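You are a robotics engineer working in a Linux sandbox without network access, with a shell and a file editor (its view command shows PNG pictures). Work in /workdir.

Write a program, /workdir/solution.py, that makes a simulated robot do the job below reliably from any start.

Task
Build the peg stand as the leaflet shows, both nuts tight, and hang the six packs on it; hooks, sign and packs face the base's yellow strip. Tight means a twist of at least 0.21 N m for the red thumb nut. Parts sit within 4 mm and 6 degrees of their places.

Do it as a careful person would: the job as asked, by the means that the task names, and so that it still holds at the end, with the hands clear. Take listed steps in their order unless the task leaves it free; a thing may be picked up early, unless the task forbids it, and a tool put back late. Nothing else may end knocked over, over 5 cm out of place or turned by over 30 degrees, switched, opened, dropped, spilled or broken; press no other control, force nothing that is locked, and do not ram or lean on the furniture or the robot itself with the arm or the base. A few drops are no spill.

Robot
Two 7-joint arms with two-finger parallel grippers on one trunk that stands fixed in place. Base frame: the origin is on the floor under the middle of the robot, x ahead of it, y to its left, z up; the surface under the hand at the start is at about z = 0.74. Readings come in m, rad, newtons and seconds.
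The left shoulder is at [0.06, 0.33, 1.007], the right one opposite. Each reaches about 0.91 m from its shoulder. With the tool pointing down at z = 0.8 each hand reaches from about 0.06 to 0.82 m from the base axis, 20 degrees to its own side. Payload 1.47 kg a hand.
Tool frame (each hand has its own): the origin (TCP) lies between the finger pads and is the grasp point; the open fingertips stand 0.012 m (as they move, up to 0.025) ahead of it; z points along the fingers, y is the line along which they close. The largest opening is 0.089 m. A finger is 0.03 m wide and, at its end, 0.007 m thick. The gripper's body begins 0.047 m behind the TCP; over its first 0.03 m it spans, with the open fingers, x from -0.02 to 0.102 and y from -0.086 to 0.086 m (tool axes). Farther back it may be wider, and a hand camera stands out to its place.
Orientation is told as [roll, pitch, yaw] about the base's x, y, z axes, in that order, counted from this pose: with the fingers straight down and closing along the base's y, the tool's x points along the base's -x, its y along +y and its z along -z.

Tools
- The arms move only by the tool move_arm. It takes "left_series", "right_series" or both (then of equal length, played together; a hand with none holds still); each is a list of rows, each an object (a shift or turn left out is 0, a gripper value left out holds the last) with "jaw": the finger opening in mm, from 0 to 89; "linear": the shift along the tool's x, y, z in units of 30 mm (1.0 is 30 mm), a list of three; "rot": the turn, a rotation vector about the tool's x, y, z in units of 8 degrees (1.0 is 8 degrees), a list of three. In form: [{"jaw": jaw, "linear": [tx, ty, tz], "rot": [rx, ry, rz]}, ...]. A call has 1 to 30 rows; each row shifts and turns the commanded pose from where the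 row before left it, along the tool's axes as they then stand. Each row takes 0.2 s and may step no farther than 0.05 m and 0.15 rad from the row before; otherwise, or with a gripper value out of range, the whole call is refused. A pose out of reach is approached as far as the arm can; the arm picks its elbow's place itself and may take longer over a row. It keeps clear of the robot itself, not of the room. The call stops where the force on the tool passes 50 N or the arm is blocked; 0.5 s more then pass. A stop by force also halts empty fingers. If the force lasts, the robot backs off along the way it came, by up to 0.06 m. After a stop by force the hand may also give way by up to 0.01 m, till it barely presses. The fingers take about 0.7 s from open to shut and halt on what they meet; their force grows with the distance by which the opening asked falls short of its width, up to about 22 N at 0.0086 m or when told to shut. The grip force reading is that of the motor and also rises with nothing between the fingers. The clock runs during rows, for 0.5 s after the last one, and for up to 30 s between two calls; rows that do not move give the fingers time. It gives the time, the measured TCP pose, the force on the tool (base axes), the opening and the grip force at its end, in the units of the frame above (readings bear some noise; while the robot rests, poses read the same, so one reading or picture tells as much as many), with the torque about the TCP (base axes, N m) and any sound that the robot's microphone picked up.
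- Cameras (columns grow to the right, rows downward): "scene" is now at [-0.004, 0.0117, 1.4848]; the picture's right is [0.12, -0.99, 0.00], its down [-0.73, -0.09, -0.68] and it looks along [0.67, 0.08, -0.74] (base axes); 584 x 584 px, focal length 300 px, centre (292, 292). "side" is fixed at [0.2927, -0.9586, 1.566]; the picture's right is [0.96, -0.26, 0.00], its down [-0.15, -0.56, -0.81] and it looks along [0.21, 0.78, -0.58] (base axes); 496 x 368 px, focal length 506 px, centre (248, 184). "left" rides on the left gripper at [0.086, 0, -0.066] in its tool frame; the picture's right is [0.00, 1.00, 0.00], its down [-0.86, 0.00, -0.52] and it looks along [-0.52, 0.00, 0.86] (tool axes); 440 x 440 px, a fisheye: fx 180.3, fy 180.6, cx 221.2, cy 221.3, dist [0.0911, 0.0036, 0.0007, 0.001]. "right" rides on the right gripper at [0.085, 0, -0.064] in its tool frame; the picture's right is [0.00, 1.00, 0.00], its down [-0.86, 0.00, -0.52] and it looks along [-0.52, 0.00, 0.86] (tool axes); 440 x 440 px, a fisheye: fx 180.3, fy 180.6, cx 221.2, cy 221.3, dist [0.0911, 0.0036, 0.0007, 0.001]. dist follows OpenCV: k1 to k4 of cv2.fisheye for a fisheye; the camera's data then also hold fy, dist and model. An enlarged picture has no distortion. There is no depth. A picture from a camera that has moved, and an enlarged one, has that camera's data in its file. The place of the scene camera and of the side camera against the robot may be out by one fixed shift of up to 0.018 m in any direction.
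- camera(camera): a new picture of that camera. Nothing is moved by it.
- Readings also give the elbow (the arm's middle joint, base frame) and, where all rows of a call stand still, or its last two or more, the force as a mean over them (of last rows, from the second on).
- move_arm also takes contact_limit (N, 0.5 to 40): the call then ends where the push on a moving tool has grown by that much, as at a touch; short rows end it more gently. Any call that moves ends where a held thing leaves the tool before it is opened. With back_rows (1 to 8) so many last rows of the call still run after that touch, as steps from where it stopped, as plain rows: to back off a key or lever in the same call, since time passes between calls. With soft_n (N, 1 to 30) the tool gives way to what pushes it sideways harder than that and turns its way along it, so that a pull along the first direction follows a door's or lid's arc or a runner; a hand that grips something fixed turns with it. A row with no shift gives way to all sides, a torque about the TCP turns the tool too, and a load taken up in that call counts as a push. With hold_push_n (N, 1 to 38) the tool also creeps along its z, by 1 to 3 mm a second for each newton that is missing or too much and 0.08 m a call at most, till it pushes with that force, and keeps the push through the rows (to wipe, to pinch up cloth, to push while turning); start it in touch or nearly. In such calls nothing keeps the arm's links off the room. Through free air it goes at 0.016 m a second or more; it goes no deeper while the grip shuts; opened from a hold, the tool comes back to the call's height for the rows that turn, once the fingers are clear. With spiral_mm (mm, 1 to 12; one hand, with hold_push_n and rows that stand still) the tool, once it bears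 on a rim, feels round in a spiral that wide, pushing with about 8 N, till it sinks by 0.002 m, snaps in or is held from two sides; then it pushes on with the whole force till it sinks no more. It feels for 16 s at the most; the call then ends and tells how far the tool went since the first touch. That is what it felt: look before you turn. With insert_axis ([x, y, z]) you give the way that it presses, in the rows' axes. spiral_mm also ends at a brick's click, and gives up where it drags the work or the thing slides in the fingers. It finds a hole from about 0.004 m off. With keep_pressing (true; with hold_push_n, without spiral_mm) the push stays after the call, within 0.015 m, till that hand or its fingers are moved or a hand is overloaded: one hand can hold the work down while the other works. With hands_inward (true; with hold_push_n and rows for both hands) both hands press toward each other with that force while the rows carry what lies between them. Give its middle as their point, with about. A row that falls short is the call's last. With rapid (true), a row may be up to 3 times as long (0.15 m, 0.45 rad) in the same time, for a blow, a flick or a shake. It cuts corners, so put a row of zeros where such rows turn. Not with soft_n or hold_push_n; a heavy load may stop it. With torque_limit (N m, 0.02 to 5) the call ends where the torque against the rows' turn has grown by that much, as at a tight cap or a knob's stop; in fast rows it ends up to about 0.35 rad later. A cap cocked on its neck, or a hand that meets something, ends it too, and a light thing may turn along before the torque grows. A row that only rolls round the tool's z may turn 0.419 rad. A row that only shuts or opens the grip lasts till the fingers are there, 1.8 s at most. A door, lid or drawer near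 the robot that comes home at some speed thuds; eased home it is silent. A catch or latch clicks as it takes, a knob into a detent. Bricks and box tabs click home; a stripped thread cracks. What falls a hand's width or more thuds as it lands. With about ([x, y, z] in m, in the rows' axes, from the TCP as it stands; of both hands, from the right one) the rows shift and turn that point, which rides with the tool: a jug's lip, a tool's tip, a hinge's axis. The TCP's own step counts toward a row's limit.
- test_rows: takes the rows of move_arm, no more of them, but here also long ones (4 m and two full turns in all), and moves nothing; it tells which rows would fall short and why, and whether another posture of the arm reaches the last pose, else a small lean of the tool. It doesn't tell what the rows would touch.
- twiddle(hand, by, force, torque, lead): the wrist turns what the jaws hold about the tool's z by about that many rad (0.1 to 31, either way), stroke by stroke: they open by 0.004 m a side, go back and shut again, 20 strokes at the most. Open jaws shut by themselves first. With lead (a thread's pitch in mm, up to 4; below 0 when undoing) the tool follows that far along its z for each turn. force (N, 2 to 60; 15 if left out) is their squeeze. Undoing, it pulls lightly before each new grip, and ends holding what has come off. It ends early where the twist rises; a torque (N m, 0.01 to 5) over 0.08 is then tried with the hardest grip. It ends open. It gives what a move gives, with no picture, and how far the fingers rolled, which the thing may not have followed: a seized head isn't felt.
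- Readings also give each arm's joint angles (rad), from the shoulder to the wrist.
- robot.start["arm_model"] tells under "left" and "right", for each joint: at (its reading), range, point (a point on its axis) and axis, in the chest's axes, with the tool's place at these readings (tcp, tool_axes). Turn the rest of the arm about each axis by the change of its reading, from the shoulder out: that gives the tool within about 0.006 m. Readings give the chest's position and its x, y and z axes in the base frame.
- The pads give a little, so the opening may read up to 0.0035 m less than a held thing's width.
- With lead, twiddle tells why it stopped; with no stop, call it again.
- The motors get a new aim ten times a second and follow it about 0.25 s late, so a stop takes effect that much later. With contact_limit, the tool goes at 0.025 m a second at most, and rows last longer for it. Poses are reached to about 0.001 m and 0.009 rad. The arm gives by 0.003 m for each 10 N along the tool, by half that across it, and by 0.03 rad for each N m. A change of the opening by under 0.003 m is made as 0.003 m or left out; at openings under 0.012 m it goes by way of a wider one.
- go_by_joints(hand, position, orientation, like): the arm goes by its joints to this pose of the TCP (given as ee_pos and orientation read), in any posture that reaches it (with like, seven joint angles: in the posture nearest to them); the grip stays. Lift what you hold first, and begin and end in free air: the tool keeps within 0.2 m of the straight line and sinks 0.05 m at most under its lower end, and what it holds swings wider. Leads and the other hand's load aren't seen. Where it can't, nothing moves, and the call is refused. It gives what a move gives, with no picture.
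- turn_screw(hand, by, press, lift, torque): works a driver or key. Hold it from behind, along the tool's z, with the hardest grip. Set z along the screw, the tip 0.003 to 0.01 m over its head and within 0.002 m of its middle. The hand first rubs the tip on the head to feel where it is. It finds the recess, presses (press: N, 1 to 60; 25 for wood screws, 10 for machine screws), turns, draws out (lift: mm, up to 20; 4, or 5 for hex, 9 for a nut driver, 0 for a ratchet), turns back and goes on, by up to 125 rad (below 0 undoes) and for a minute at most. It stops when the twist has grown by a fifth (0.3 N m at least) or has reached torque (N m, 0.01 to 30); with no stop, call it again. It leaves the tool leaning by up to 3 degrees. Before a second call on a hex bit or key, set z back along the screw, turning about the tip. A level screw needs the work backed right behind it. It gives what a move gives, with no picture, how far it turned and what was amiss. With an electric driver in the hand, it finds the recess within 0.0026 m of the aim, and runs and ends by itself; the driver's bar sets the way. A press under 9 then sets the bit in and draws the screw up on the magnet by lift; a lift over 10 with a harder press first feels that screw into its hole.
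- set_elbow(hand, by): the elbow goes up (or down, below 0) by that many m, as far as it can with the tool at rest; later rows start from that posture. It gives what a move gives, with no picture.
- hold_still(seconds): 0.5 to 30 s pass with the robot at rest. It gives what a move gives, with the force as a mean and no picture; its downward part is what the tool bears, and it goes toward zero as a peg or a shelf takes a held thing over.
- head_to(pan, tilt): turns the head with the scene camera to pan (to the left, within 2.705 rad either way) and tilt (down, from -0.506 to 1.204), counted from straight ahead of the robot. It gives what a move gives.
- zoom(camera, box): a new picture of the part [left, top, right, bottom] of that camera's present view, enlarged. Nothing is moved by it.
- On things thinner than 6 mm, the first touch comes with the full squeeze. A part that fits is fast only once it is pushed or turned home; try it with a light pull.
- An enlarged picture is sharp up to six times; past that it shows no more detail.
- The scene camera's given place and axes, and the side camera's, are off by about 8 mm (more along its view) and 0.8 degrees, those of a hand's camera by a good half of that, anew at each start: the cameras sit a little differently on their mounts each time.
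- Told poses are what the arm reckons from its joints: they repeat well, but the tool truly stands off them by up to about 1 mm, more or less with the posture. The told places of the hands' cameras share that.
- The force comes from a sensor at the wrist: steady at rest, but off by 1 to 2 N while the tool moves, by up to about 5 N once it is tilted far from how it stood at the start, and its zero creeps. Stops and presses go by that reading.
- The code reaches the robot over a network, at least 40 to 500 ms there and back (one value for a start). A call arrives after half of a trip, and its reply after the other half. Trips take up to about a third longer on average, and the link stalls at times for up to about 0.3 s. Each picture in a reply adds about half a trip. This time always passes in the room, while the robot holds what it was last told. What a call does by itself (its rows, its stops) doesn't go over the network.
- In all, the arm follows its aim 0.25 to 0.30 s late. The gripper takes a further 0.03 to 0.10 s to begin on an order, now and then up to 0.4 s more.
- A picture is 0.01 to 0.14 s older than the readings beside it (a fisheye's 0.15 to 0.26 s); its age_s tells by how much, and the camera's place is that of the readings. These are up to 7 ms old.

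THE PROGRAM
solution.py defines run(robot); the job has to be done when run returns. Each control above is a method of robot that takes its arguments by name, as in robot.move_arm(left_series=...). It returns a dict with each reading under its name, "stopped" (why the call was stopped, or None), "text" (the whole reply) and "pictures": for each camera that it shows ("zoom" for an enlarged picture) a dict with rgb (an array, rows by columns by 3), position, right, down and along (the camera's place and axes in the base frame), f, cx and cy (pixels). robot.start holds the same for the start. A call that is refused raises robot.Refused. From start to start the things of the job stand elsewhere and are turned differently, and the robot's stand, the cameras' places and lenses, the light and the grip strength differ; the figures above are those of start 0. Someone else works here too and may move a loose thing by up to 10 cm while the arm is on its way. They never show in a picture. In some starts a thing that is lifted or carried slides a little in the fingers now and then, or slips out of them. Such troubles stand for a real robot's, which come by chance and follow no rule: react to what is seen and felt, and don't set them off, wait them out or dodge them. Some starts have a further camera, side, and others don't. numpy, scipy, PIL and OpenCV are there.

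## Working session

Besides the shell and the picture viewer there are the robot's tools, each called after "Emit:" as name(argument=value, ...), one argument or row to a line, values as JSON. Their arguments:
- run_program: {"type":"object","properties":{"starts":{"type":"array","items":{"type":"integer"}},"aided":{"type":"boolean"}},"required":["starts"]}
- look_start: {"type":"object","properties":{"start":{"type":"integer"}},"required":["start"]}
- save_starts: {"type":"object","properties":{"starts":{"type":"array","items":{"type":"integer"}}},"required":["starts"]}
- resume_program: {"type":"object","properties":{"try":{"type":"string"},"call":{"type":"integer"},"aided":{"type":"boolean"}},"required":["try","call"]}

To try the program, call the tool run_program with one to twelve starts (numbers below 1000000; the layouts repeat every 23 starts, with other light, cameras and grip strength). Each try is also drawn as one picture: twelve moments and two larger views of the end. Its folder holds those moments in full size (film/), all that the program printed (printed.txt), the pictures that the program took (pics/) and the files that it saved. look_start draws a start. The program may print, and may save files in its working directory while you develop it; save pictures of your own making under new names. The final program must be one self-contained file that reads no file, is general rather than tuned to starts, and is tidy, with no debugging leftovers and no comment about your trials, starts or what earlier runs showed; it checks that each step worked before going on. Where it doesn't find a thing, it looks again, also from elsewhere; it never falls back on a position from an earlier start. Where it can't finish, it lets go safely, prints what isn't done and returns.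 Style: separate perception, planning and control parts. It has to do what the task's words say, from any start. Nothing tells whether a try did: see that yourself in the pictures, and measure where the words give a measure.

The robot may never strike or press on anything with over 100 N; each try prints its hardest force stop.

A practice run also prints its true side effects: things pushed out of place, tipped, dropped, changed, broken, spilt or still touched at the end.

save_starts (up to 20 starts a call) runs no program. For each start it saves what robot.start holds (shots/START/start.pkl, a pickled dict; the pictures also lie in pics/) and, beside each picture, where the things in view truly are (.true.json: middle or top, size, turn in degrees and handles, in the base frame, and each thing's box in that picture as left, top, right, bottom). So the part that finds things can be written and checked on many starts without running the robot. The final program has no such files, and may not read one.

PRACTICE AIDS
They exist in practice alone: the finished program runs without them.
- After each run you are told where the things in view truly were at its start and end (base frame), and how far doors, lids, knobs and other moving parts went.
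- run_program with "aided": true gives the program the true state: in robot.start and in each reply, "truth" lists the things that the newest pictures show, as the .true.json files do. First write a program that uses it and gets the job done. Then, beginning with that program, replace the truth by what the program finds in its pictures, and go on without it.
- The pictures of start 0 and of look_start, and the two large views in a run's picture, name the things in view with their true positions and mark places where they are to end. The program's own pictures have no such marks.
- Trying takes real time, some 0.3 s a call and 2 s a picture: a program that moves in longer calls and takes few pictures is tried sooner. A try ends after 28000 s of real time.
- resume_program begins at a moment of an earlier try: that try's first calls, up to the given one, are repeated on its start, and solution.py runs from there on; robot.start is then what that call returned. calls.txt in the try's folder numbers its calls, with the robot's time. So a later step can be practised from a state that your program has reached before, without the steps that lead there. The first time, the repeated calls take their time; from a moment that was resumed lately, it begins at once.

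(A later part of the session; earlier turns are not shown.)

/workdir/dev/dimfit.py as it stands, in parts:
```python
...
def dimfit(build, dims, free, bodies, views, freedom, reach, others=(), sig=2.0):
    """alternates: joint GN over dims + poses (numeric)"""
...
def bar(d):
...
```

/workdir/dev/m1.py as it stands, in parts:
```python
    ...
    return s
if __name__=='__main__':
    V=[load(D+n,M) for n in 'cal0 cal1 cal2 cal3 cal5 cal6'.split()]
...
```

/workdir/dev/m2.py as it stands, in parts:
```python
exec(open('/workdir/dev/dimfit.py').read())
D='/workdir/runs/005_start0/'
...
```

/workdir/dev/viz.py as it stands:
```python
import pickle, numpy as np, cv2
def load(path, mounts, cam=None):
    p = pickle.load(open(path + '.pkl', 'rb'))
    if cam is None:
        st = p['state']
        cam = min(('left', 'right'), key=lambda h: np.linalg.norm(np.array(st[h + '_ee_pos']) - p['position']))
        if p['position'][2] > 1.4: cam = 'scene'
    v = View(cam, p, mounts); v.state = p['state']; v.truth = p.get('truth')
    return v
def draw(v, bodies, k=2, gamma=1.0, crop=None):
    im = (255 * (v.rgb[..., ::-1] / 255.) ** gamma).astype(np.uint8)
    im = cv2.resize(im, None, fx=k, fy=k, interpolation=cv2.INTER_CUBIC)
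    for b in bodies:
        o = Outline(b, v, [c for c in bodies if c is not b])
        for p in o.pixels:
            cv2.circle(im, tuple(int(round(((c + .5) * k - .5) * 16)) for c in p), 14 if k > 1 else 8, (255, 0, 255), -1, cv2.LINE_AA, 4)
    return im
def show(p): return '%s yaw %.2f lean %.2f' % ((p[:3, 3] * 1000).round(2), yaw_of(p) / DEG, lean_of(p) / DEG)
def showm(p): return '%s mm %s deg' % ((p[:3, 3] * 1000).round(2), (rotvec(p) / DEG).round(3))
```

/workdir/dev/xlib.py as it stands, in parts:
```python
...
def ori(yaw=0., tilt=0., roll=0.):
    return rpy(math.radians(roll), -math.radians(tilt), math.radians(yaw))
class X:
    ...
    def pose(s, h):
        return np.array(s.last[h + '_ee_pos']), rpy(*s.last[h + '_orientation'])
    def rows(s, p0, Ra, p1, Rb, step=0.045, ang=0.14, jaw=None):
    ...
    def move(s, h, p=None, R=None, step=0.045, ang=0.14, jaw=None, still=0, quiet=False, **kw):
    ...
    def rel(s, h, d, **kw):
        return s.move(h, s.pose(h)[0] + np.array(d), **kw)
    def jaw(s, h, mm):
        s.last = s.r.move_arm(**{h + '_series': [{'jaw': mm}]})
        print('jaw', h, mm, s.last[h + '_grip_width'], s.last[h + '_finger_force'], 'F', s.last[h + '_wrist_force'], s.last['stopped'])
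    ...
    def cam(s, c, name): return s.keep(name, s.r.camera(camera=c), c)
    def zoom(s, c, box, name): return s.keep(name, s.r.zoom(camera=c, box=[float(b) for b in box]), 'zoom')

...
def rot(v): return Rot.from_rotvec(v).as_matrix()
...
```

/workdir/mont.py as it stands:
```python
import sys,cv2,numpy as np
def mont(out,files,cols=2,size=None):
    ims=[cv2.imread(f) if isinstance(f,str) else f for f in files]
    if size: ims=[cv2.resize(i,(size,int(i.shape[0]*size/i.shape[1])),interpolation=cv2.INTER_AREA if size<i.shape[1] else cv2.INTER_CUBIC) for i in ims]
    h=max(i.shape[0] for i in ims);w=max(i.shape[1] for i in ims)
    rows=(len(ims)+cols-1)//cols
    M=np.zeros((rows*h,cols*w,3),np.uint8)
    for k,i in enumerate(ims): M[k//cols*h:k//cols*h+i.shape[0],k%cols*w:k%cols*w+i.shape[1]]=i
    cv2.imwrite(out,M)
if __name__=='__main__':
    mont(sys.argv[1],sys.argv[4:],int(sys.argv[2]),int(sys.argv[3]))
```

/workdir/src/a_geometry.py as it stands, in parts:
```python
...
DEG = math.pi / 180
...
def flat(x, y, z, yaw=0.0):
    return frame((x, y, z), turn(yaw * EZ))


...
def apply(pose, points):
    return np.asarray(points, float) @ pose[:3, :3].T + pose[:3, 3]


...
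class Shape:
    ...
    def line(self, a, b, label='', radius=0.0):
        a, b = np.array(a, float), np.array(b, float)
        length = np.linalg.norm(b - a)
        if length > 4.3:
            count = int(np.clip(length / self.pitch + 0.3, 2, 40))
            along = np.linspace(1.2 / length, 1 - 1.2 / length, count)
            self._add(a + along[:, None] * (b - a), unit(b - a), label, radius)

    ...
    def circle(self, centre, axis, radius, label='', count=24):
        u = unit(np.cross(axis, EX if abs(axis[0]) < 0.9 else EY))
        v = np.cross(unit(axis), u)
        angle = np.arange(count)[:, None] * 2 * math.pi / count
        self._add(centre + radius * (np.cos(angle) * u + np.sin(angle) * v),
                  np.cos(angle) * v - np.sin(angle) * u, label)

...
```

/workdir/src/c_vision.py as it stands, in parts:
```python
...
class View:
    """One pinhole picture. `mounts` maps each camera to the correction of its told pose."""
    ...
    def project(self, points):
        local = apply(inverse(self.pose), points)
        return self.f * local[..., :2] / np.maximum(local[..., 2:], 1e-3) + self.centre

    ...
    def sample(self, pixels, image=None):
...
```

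View /tmp/a.png

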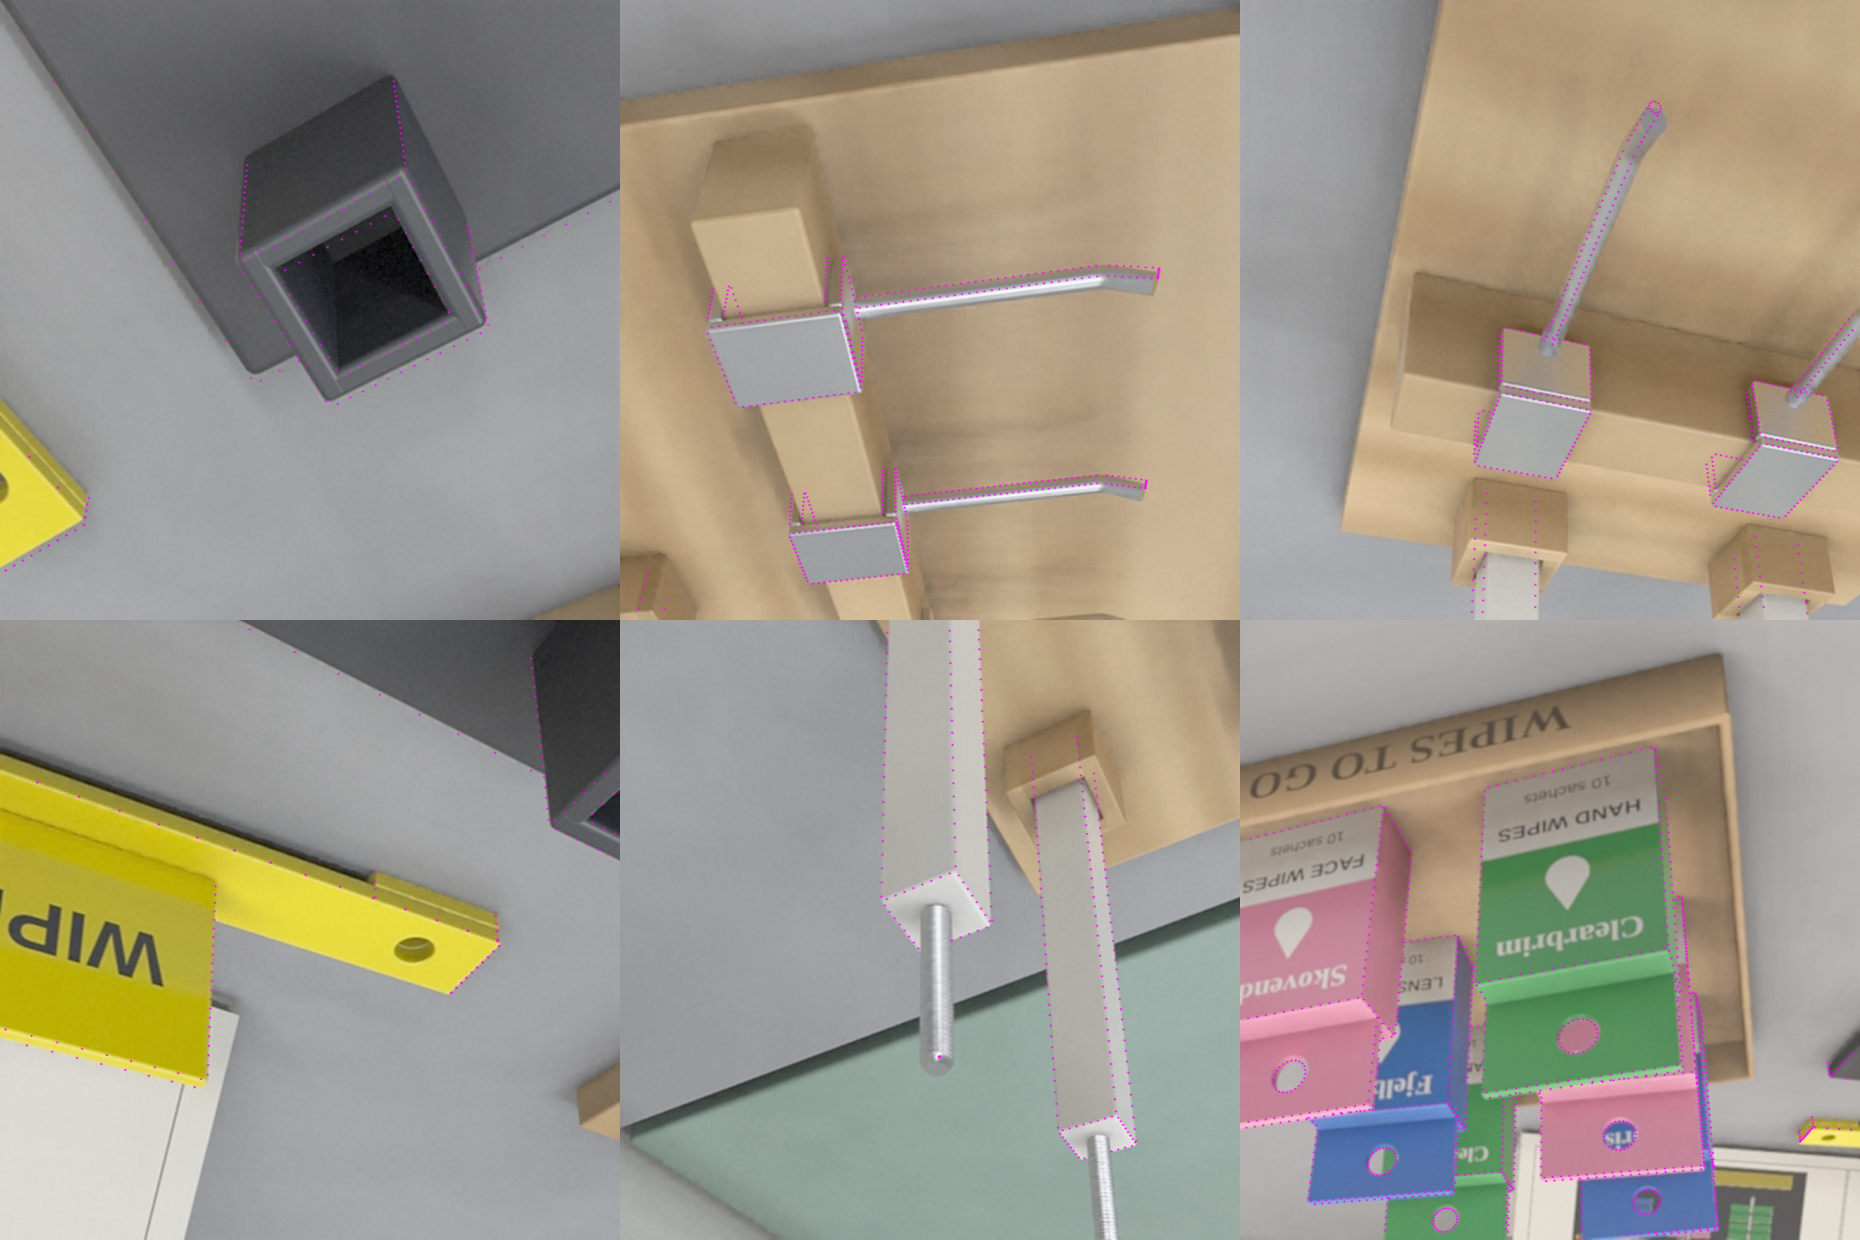

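```bash
cd /workdir
cat > dev/e3.py <<'E'
import sys
def run(robot):
    sys.stdout = open('log.txt', 'w')
    x = X(robot); h='left'
    rng=np.random.default_rng(0)
    cmd=list(x.pose(h))
    def go(p,R,step=.045,last=None,**kw):
        p=np.array(p,float)
        if last is None: rows=x.rows(cmd[0],cmd[1],p,R,step)
        else:
            m=p+np.array([0,0,last]); rows=x.rows(cmd[0],cmd[1],m,R,step)+[{}]+x.rows(m,R,p,R,step)
        x.last=robot.move_arm(**{h+'_series':rows},**kw); cmd[:]=[p,R]
        q,Q=x.pose(h); return np.r_[(q-p)*1000,np.degrees(Rot.from_matrix(Q@R.T).as_rotvec())].round(2)
    for last in (None,.003,.01):
        print('last',last)
        for i in range(6):
            print(go(np.array([.5,.2,1.])+rng.uniform(-.05,.05,3),ori(rng.uniform(20,90)),last=last))
    p=np.array([.5,.2,1.]);R=ori(30)
    print(go(p,R))
    for d in(.5,1,1.5,2,3):
        for i in range(3):
            p=p+[0,d/1000,0]; print(d,go(p,R))
    for d in(.3,.6,1,2):
        for i in range(3):
            R=rot([0,0,np.radians(d)])@R; print('rot',d,go(p,R))
    for d in(.3,.3,.3,.3,.3,.3):
        p=p+[0,d/1000,0]; print('hop',d,go(p,R,last=.004))
    # base
    x.move('right',[.35,-.5,1.1])
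    s=np.array([.6957,.197,.784])
    x.move(h,s+[0,0,.15],ori(0),jaw=50); x.move(h,s+[0,0,-.002],ori(0),contact_limit=8); x.jaw(h,0)
    for i in range(4):
        x.rel(h,[0,0,.003],still=3); print(x.last['left_ft_torque'])
    x.cam('scene','lifted')
    x.rel(h,[0,0,-.012],still=3)
    for i in range(4):
        x.rel(h,[-.015,0,0],step=.005); print(x.last['left_ft_torque'],[t for t in robot.camera(camera='scene')['truth'] if 'base' in t['name']])
    for i in range(4):
        x.move(h,R=ori(10*(i+1)),ang=.03); print(x.last['left_ft_torque'],[t for t in robot.camera(camera='scene')['truth'] if 'base' in t['name']])
    x.jaw(h,50); x.rel(h,[0,0,.15])
    sys.stdout.flush()
E
cat dev/xlib.py dev/e3.py > solution.py
```

```text
(no output)
```

Emit:
run_program(
  starts=[0],
  aided=true,
)

```text
start 0: the program ran to its end; ended at 103 s after 80 calls; force stops 0; side effects: none; picture: runs/006_start0/film.png
truly, at the start (base frame, m): peg stand base middle [0.657, 0.067, 0.762], turned -90.0 degrees; white post middle [0.789, 0.428, 0.842], turned -92.0 degrees; white post middle [0.785, 0.338, 0.842], turned -92.0 degrees; cross bar middle [0.499, 0.082, 0.748], turned -96.0 degrees; header sign middle [0.786, 0.082, 0.766], turned -87.0 degrees; peg hook middle [0.679, 0.447, 0.775], turned -92.0 degrees; green hand wipes pack middle [0.578, -0.246, 0.798], turned -64.0 degrees; green hand wipes pack middle [0.733, -0.274, 0.798], turned -69.0 degrees; peg hook middle [0.677, 0.387, 0.775], turned -92.0 degrees; pink face wipes pack middle [0.615, -0.328, 0.798], turned -64.0 degrees; pink face wipes pack middle [0.637, -0.219, 0.798], turned -69.0 degrees; peg hook middle [0.675, 0.327, 0.775], turned -92.0 degrees; blue lens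 wipes pack middle [0.696, -0.192, 0.798], turned -64.0 degrees; blue lens wipes pack middle [0.674, -0.301, 0.798], turned -69.0 degrees; red thumb nut middle [0.594, 0.279, 0.748], turned -105.0 degrees; red thumb nut middle [0.48, 0.487, 0.748], turned 41.0 degrees
truly, at the end (base frame, m): peg stand base middle [0.63, 0.073, 0.762], turned -81.0 degrees; white post middle [0.789, 0.428, 0.842], turned -92.0 degrees; white post middle [0.785, 0.338, 0.842], turned -92.0 degrees; cross bar middle [0.499, 0.082, 0.748], turned -96.0 degrees; header sign middle [0.786, 0.082, 0.766], turned -87.0 degrees; peg hook middle [0.679, 0.447, 0.775], turned -92.0 degrees; green hand wipes pack middle [0.578, -0.246, 0.798], turned -64.0 degrees; green hand wipes pack middle [0.733, -0.274, 0.798], turned -69.0 degrees; peg hook middle [0.677, 0.387, 0.775], turned -92.0 degrees; pink face wipes pack middle [0.615, -0.328, 0.798], turned -64.0 degrees; pink face wipes pack middle [0.637, -0.219, 0.798], turned -69.0 degrees; peg hook middle [0.675, 0.327, 0.775], turned -92.0 degrees; blue lens wipes pack middle [0.696, -0.192, 0.798], turned -64.0 degrees; blue lens wipes pack middle [0.674, -0.301, 0.798], turned -69.0 degrees; red thumb nut middle [0.594, 0.279, 0.748], turned -105.0 degrees; red thumb nut middle [0.48, 0.487, 0.748], turned 41.0 degrees
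```

```bash
cd /workdir/runs/006_start0; sed "s/'name': 'peg stand base', //; s/'size': .0.3, 0.14, 0.044., //; s/, 'foot_top.*//; s/ q \[.*//" log.txt | cut -c1-170
```

```text
last None
[ 0.3  -0.08  0.    0.11  0.04 -0.19]
[ 0.57  0.02  0.34  0.07 -0.15 -0.02]
[ 0.44 -0.51  0.61 -0.14 -0.29 -0.08]
[ 0.76  0.04  0.43 -0.06  0.1   0.08]
[ 0.28  0.25  0.63 -0.13  0.11  0.2 ]
[ 0.27  0.57  0.14 -0.15 -0.06  0.01]
last 0.003
[-0.04  0.53  0.38 -0.06 -0.11 -0.14]
[ 0.25  0.75 -0.04 -0.13  0.12 -0.13]
[-0.01  0.25  0.76 -0.11  0.13 -0.01]
[ 0.02 -0.15  0.4  -0.08 -0.08 -0.07]
[ 0.35  0.41  0.37 -0.04  0.12  0.06]
[-0.06  0.57  0.88  0.05  0.1  -0.14]
last 0.01
[-0.1   0.14  0.89 -0.09 -0.07  0.03]
[-0.35 -0.26  0.99 -0.09  0.15  0.19]
[-0.53  0.07  0.54 -0.11 -0.05 -0.21]
[ 0.64  0.45  0.92  0.    0.   -0.12]
[-0.07  0.3   0.15 -0.   -0.06 -0.23]
[ 0.59 -0.55  0.29  0.    0.    0.07]
[ 0.5   0.5   0.7  -0.19  0.09 -0.09]
0.5 [ 0.6  -0.3   0.8  -0.16  0.04  0.02]
0.5 [ 0.2   0.4   0.8  -0.16  0.04  0.08]
0.5 [ 0.2  -0.3   0.8  -0.16  0.04  0.02]
1 [ 0.3  -0.2   0.7  -0.13 -0.01  0.08]
1 [ 1.    0.7   0.6  -0.16  0.04  0.02]
1 [ 0.9   0.6   0.9  -0.16  0.04  0.02]
1.5 [ 0.9   0.4   0.9  -0.16  0.04  0.08]
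1.5 [ 0.6   0.6   0.8  -0.16  0.04  0.08]
1.5 [ 0.5   0.1   0.9  -0.16  0.04  0.08]
2 [ 1.1   0.3   0.9  -0.16  0.04  0.08]
2 [ 0.9   0.3   0.9  -0.16  0.04  0.08]
2 [ 0.7   0.1   1.   -0.16  0.04  0.08]
3 [ 0.2   0.5   1.   -0.16  0.04  0.08]
3 [ 1.    0.8   1.   -0.16  0.04  0.02]
3 [ 0.5   0.8   0.9  -0.16  0.04  0.08]
rot 0.3 [ 0.6   0.6   1.   -0.16  0.04 -0.28]
rot 0.3 [ 0.6   0.6   0.9  -0.16  0.04 -0.06]
rot 0.3 [ 0.6   0.6   0.9  -0.16  0.04  0.21]
rot 0.6 [ 0.6   0.6   1.   -0.16  0.04  0.13]
rot 0.6 [ 0.6   0.6   1.   -0.11  0.07 -0.01]
rot 0.6 [ 0.6   0.6   1.   -0.16  0.03 -0.1 ]
rot 1 [ 0.6   0.6   1.   -0.16  0.03 -0.12]
rot 1 [ 0.6   0.6   1.   -0.13 -0.02 -0.09]
rot 1 [ 0.6   0.6   1.   -0.16  0.03 -0.12]
rot 2 [ 0.6   0.6   1.   -0.13 -0.02  0.12]
rot 2 [ 0.6   0.6   1.   -0.12  0.05  0.01]
rot 2 [ 0.6   0.6   1.   -0.12 -0.03  0.18]
hop 0.3 [ 0.8   0.3   1.   -0.16  0.01  0.13]
hop 0.3 [ 0.8  -0.    1.2  -0.16  0.01  0.13]
hop 0.3 [ 0.6   0.6   0.4  -0.16  0.01  0.13]
hop 0.3 [ 0.8   0.2   0.4  -0.16  0.01  0.13]
hop 0.3 [ 0.9  -0.2   0.4  -0.16  0.01  0.13]
hop 0.3 [ 1.    0.5   0.8  -0.16  0.01  0.13]
move right [ 0.35 -0.5   1.1 ] err mm [-1.2  0.  -0.3] deg [0.17 0.   0.  ] None F [0.2, 0.2, -0.4] w 0.0887
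move left [0.6957 0.197  0.934 ] err mm [-0.4 -0.1 -1. ] deg [-0.11  0.   -0.23] None F [0.2, 0.4, -0.1] w 0.05
move left [0.6957 0.197  0.782 ] err mm [-0.4  1.   0.7] deg [ 0.4   0.11 -0.11] None F [0.3, 0.2, 0.1] w 0.05
jaw left 0 0.0245 21.9 F [1.3, -1.7, 0.0] None
move left [0.6954 0.1966 0.7862] err mm [-0.1  0.1 -2.9] deg [-0.11  0.   -0.  ] None F [3.1, -3.2, -3.8] w 0.0245
[0.12, 0.14, -0.2]
move left [0.6953 0.1967 0.7863] err mm [-1.1  0.4 -2.9] deg [0.   0.17 0.06] None F [2.5, -3.3, -7.2] w 0.0245
[0.08, -0.06, -0.09]
move left [0.6942 0.1971 0.7864] err mm [-1.5  0.5 -2.9] deg [0.11 0.34 0.46] None F [0.1, -2.2, -12.6] w 0.0245
[-0.13, 0.11, 0.04]
move left [0.6927 0.1976 0.7865] err mm [ 1.2 -1.1  1.4] deg [ 0.23  0.   -0.23] None F [-1.3, -2.2, -14.8] w 0.0245
[0.02, 0.09, -0.07]
move left [0.6939 0.1965 0.7759] err mm [0.9 0.4 7.8] deg [-0.34 -0.17 -0.23] None F [-7.5, -0.3, -2.5] w 0.0245
move left [0.6798 0.1969 0.7837] err mm [6.1 2.9 0. ] deg [ 0.07 -1.15  1.55] None F [6.8, -1.4, -8.9] w 0.0245
[-0.07, -0.09, 0.58] [{'centre': [0.652, 0.069, 0.762], 'yaw': -88.0, 'tilt': 0
move left [0.6709 0.1998 0.7837] err mm [0.9 3.6 0.2] deg [0.17 0.12 0.52] None F [6.9, 2.1, -8.1] w 0.0253
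[-0.03, -0.05, 0.63] [{'centre': [0.645, 0.071, 0.762], 'yaw': -86.0, 'tilt': 0
move left [0.6568 0.2034 0.7839] err mm [0.7 2.5 0.5] deg [0.11 0.   0.17] None F [7.2, 4.1, -8.1] w 0.026
[0.08, -0.09, 0.66] [{'centre': [0.638, 0.073, 0.762], 'yaw': -83.0, 'tilt': 0
move left [0.6425 0.2059 0.7844] err mm [0.  0.9 0.2] deg [ 0.   -0.11 -0.11] None F [6.7, 4.9, -7.4] w 0.0267
[0.11, -0.06, 0.55] [{'centre': [0.631, 0.073, 0.762], 'yaw': -81.0, 'tilt': 0
move left [0.6425 0.2068 0.7846] err mm [-0.8 -0.8  0.5] deg [ 0.38  0.18 -1.  ] None F [3.5, 5.3, -6.9] w 0.0245
[0.16, -0.16, 0.31] [{'centre': [0.631, 0.073, 0.762], 'yaw': -81.0, 'tilt': 0
move left [0.6417 0.206  0.7851] err mm [-1.5 -1.   0. ] deg [-0.2   0.23 -1.38] None F [1.5, 4.7, -4.4] w 0.0272
[0.2, 0.09, -0.58] [{'centre': [0.63, 0.073, 0.762], 'yaw': -81.0, 'tilt': 0
move left [0.6402 0.205  0.7851] err mm [-2.  -2.7  0.1] deg [-0.14  0.25 -0.32] None F [-4.2, 3.2, -2.1] w 0.03
[0.15, 0.07, -0.54] [{'centre': [0.63, 0.073, 0.762], 'yaw': -81.0, 'tilt': 0
move left [0.6382 0.2023 0.7852] err mm [-1.2 -3.1 -0.3] deg [-0.07  0.09 -0.24] None F [-4.1, -0.2, -4.4] w 0.0312
[-0.06, 0.02, -0.45] [{'centre': [0.63, 0.073, 0.762], 'yaw': -81.0, 'tilt': 0
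jaw left 50 0.05 0.1 F [0.1, 0.1, 0.3] None
move left [0.6372 0.1992 0.9353] err mm [ 0.  -0.4 -0.9] deg [ 0.04 -0.04  1.09] None F [-0.1, 0.4, 0.0] w 0.05
```

```bash
cd /workdir; cat > dev/e4.py <<'E'
import sys
def run(robot):
    sys.stdout = open('log.txt', 'w')
    x = X(robot)
    def tb():
        return [(t['centre'],t['yaw']) for t in robot.camera(camera='scene')['truth'] if 'base' in t['name']]
    b=[t for t in robot.start['truth'] if 'base' in t['name']][0]
    c=np.array([*b['centre'][:2],.784]); a=b['yaw']
    def sock(c,a,s): return c+rot([0,0,np.radians(a)])@np.array([s*.13,.04,0])
    for h,s in(('left',-1),('right',1)):
        x.move(h,sock(c,a,s)+[0,0,.2],ori(a+90),jaw=50)
        x.move(h,sock(c,a,s)+[0,0,-.002],ori(a+90),contact_limit=8); x.jaw(h,0)
    def both(c0,a0,c1,a1,n):
        S={}
        for h,s in(('left',-1),('right',1)):
            S[h+'_series']=[]
            for i in range(n):
                ca,cb=c0+(c1-c0)*i/n,c0+(c1-c0)*(i+1)/n; aa,ab=a0+(a1-a0)*i/n,a0+(a1-a0)*(i+1)/n
                S[h+'_series']+=x.rows(sock(ca,aa,s),ori(aa+90),sock(cb,ab,s),ori(ab+90))
        x.last=robot.move_arm(**S)
        print(c1,a1,x.last['stopped'],[(x.last[h+'_wrist_force'],x.last[h+'_ft_torque'],x.last[h+'_grip_width']) for h in('left','right')],tb())
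    c1=c+[.07,0,0]
    both(c,a,c1,a,15); both(c1,a,c1,a+20,15); both(c1,a+20,c1,a+40,15)
    for h in('left','right'): x.jaw(h,50); x.rel(h,[0,0,.2])
    print(tb())
    x.move('right',[.35,-.45,1.1],ori(-20))
    x.move('left',[.55,.15,1.0],ori(30))
    for i,(yaw,w) in enumerate([(0,56),(90,56),(90,16),(90,89)]):
        x.move('left',[.55,.15,1.0],ori(yaw),jaw=w,still=4)
        p=robot.camera(camera='side')['pictures']['side']
        d=np.array([.55,.15,1.07])-p['position']; u=p['cx']+p['f']*(d@p['right'])/(d@p['along']); v=p['cy']+p['f']*(d@p['down'])/(d@p['along'])
    x.move('right',[.50,-.17,1.02],ori(-90+180,58))
    for i,(yaw,w) in enumerate([(0,56),(90,56),(90,16),(90,89),(180,16)]):
        x.move('left',[.50,.2,.93],ori(yaw),jaw=w,still=4)
        x.zoom('right',[150,130,290,270],'grip%d'%i)
    sys.stdout.flush()
E
cat dev/xlib.py dev/e4.py > solution.py
```

```text
(no output)
```

Emit:
run_program(
  starts=[16],
  aided=true,
)

```text
start 16: the program ran to its end; ended at 88 s after 38 calls; force stops 0; side effects: none; picture: runs/007_start16/film.png
truly, at the start (base frame, m): peg stand base middle [0.559, 0.018, 0.762], turned -107.0 degrees; white post middle [0.516, 0.376, 0.842], turned -89.0 degrees; white post middle [0.518, 0.286, 0.842], turned -89.0 degrees; cross bar middle [0.303, -0.023, 0.748], turned -88.0 degrees; header sign middle [0.384, 0.032, 0.766], turned -98.0 degrees; peg hook middle [0.406, 0.388, 0.775], turned -89.0 degrees; green hand wipes pack middle [0.502, -0.252, 0.798], turned -85.0 degrees; green hand wipes pack middle [0.636, -0.336, 0.798], turned -90.0 degrees; peg hook middle [0.407, 0.328, 0.775], turned -89.0 degrees; pink face wipes pack middle [0.506, -0.342, 0.798], turned -85.0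 degrees; pink face wipes pack middle [0.566, -0.249, 0.798], turned -90.0 degrees; peg hook middle [0.409, 0.268, 0.775], turned -89.0 degrees; blue lens wipes pack middle [0.631, -0.246, 0.798], turned -85.0 degrees; blue lens wipes pack middle [0.571, -0.339, 0.798], turned -90.0 degrees; red thumb nut middle [0.457, 0.461, 0.748], turned 43.0 degrees; red thumb nut middle [0.302, 0.319, 0.76], turned -31.0 degrees
truly, at the end (base frame, m): peg stand base middle [0.619, 0.017, 0.762], turned -70.0 degrees; white post middle [0.516, 0.376, 0.842], turned -89.0 degrees; white post middle [0.518, 0.286, 0.842], turned -89.0 degrees; cross bar middle [0.303, -0.023, 0.748], turned -88.0 degrees; header sign middle [0.384, 0.032, 0.766], turned -98.0 degrees; peg hook middle [0.406, 0.388, 0.775], turned -89.0 degrees; green hand wipes pack middle [0.502, -0.252, 0.798], turned -85.0 degrees; green hand wipes pack middle [0.636, -0.336, 0.798], turned -90.0 degrees; peg hook middle [0.407, 0.328, 0.775], turned -89.0 degrees; pink face wipes pack middle [0.506, -0.342, 0.798], turned -85.0 degrees; pink face wipes pack middle [0.566, -0.249, 0.798], turned -90.0 degrees; peg hook middle [0.409, 0.268, 0.775], turned -89.0 degrees; blue lens wipes pack middle [0.631, -0.246, 0.798], turned -85.0 degrees; blue lens wipes pack middle [0.571, -0.339, 0.798], turned -90.0 degrees; red thumb nut middle [0.457, 0.461, 0.748], turned 43.0 degrees; red thumb nut middle [0.302, 0.319, 0.76], turned -31.0 degrees
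```

```bash
cd /workdir/runs/007_start16; sed "s/ q \[.*//" log.txt | cut -c1-230 | head -24; python3 ../../mont.py /tmp/a.png 4 0 grip0.png grip1.png grip2.png grip3.png
```

```text
move left [0.6353 0.1306 0.984 ] err mm [ 0.5395 -1.1248  1.8   ] deg [ 0.11 -0.03 -0.02] None F [0.1, -0.6, 0.7] w 0.0499
move left [0.6353 0.1306 0.782 ] err mm [-1.2605 -0.0248 -1.9   ] deg [-0.11  0.03  0.1 ] None F [0.0, 0.1, 0.1] w 0.0499
jaw left 0 0.0245 27.9 F [-0.3, -0.2, 0.7] None
move right [ 0.5592 -0.118   0.984 ] err mm [ 0.0561  0.3145 -0.2   ] deg [-0.03 -0.11 -0.07] None F [-0.3, 0.4, -0.1] w 0.0499
move right [ 0.5592 -0.118   0.782 ] err mm [-0.4439 -1.2855 -0.7   ] deg [ 0.08 -0.14 -0.02] None F [0.0, -0.2, 0.2] w 0.0499
jaw right 0 0.0245 27.7 F [-0.4, 0.3, 0.9] None
[0.629 0.018 0.784] -107.0 None [([-5.7, 0.0, -0.2], [0.09, 0.14, 0.03], 0.0245), ([-3.9, -1.3, -0.6], [-0.03, 0.04, 0.31], 0.0245)] [([0.613, 0.021, 0.762], -107.0)]
[0.629 0.018 0.784] -87.0 None [([2.2, 1.4, -0.2], [-0.01, -0.16, -0.57], 0.0245), ([-2.6, 0.9, -0.9], [0.23, 0.09, -0.2], 0.0245)] [([0.617, 0.02, 0.762], -88.0)]
[0.629 0.018 0.784] -67.0 None [([2.7, 3.2, -0.1], [-0.05, -0.33, -0.5], 0.0252), ([-4.0, -0.8, 0.2], [-0.08, -0.09, -0.32], 0.0247)] [([0.619, 0.017, 0.762], -70.0)]
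jaw left 50 0.0497 0.0 F [0.1, 0.2, -0.2] None
move left [0.6162 0.1543 0.9807] err mm [-1.1 -1.1 -0.4] deg [ 0.05 -0.41  0.  ] None F [0.0, -0.2, 0.0] w 0.0497
jaw right 50 0.0504 0.1 F [0.1, -0.1, 0.0] None
move right [ 0.7169 -0.0852  0.9822] err mm [ -1.8  -0.5 -39.8] deg [-0.07 -0.28  0.06] None F [0.2, 0.0, 0.2] w 0.0504
[([0.619, 0.017, 0.762], -70.0)]
move right [ 0.35 -0.45  1.1 ] err mm [ 0.5 -0.5 -0.6] deg [-0.06 -0.16  0.18] None F [0.0, 0.0, 0.0] w 0.0504
move left [0.55 0.15 1.  ] err mm [-0.7  0.5 -0.4] deg [ 0.24 -0.19 -0.38] None F [0.1, -0.1, -0.2] w 0.0497
move left [0.55 0.15 1.  ] err mm [0.7 0.1 1.2] deg [-0.23 -0.    0.29] None F [0.0, 0.0, -0.2] w 0.0557
move left [0.55 0.15 1.  ] err mm [ 0.3 -0.8 -0.2] deg [0.11 0.4  0.01] None F [0.2, -0.1, -0.2] w 0.0557
move left [0.55 0.15 1.  ] err mm [-0.1  0.6 -0.5] deg [ 0.11 -0.11  0.01] None F [0.0, -0.2, -0.2] w 0.0156
move left [0.55 0.15 1.  ] err mm [-0.2 -0.7  0.6] deg [ 0.11 -0.11  0.01] None F [0.0, 0.0, -0.3] w 0.0883
move right [ 0.5  -0.17  1.02] err mm [-43.8 -79.2  22.7] deg [-11.02  15.96 -28.92] None F [0.0, -0.1, 0.2] w 0.0504
move left [0.5  0.2  0.93] err mm [ 0.2 -0.4 -0.3] deg [-0.17  0.17  0.11] None F [-0.1, -0.2, 0.0] w 0.0557
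move left [0.5  0.2  0.93] err mm [ 0.3 -0.1 -0.4] deg [-0.11 -0.06 -0.22] None F [0.2, 0.1, -0.2] w 0.0557
move left [0.5  0.2  0.93] err mm [-0.8 -0.1 -0.5] deg [-0.11 -0.06 -0.22] None F [0.1, 0.0, -0.3] w 0.0156
```

View /tmp/a.png

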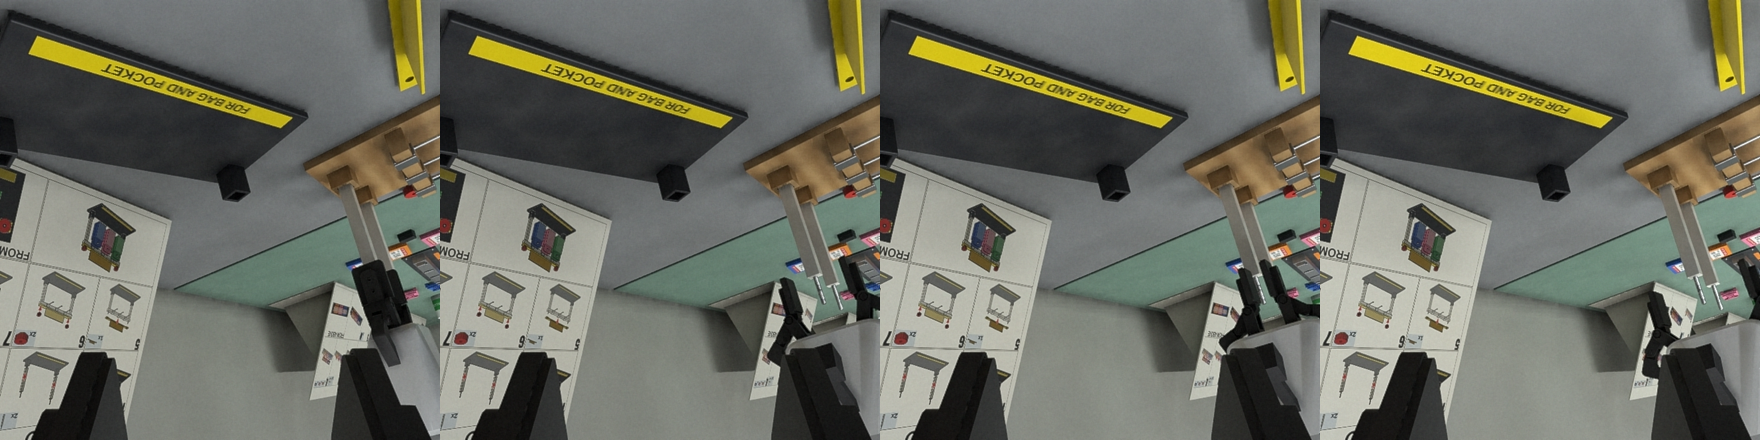

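```bash
cd /workdir
cat > dev/maps.py <<'E'
exec(open('/workdir/dev/dimfit.py').read())
import json,glob
def truth(s):
    T={}
    for f in glob.glob(f'/workdir/shots/{s}/pics/*.true.json'):
        for t in json.load(open(f))['things']: T[(t['name'],tuple(t['centre']))]=t
    return list(T.values())
if __name__=='__main__':
  ims=[]
  for s in range(23):
    d=pickle.load(open(f'/workdir/shots/{s}/start.pkl','rb')); M={'scene':np.eye(4)}
    v=View('scene',d['pictures']['scene'],M)
    k=380; xs=1.0-np.arange(int(.82*k))/k; ys=.62-np.arange(int(1.2*k))/k
    G=np.stack([*np.meshgrid(xs,ys,indexing='ij'),np.full((len(xs),len(ys)),.74)],-1)
    im=np.ascontiguousarray(v.sample(v.project(G),v.rgb)[...,::-1])
    px=lambda p:(int((.62-p[1])*k),int((1.0-p[0])*k))
    for t in truth(s):
        P=flat(*t['centre'],t['yaw']*DEG); a,b=np.array(t['size'][:2])/2
        cv2.polylines(im,[np.array([px(p) for p in apply(P,[(a,b,0),(-a,b,0),(-a,-b,0),(a,-b,0)])])],True,(255,0,255),1)
    cv2.circle(im,px((.06,.33)),int(.68*k),(0,255,0),1); cv2.circle(im,px((.06,-.33)),int(.68*k),(255,255,0),1)
    for x in(.3,.4,.5,.6,.7,.8): cv2.line(im,px((x,.62)),px((x,.6)),(0,0,255),2)
    cv2.putText(im,str(s),(15,25),0,.8,(0,0,255),2); ims.append(im)
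  mont('/tmp/a.png',ims,4)
E
python3 dev/maps.py
```

```text
(no output)
```

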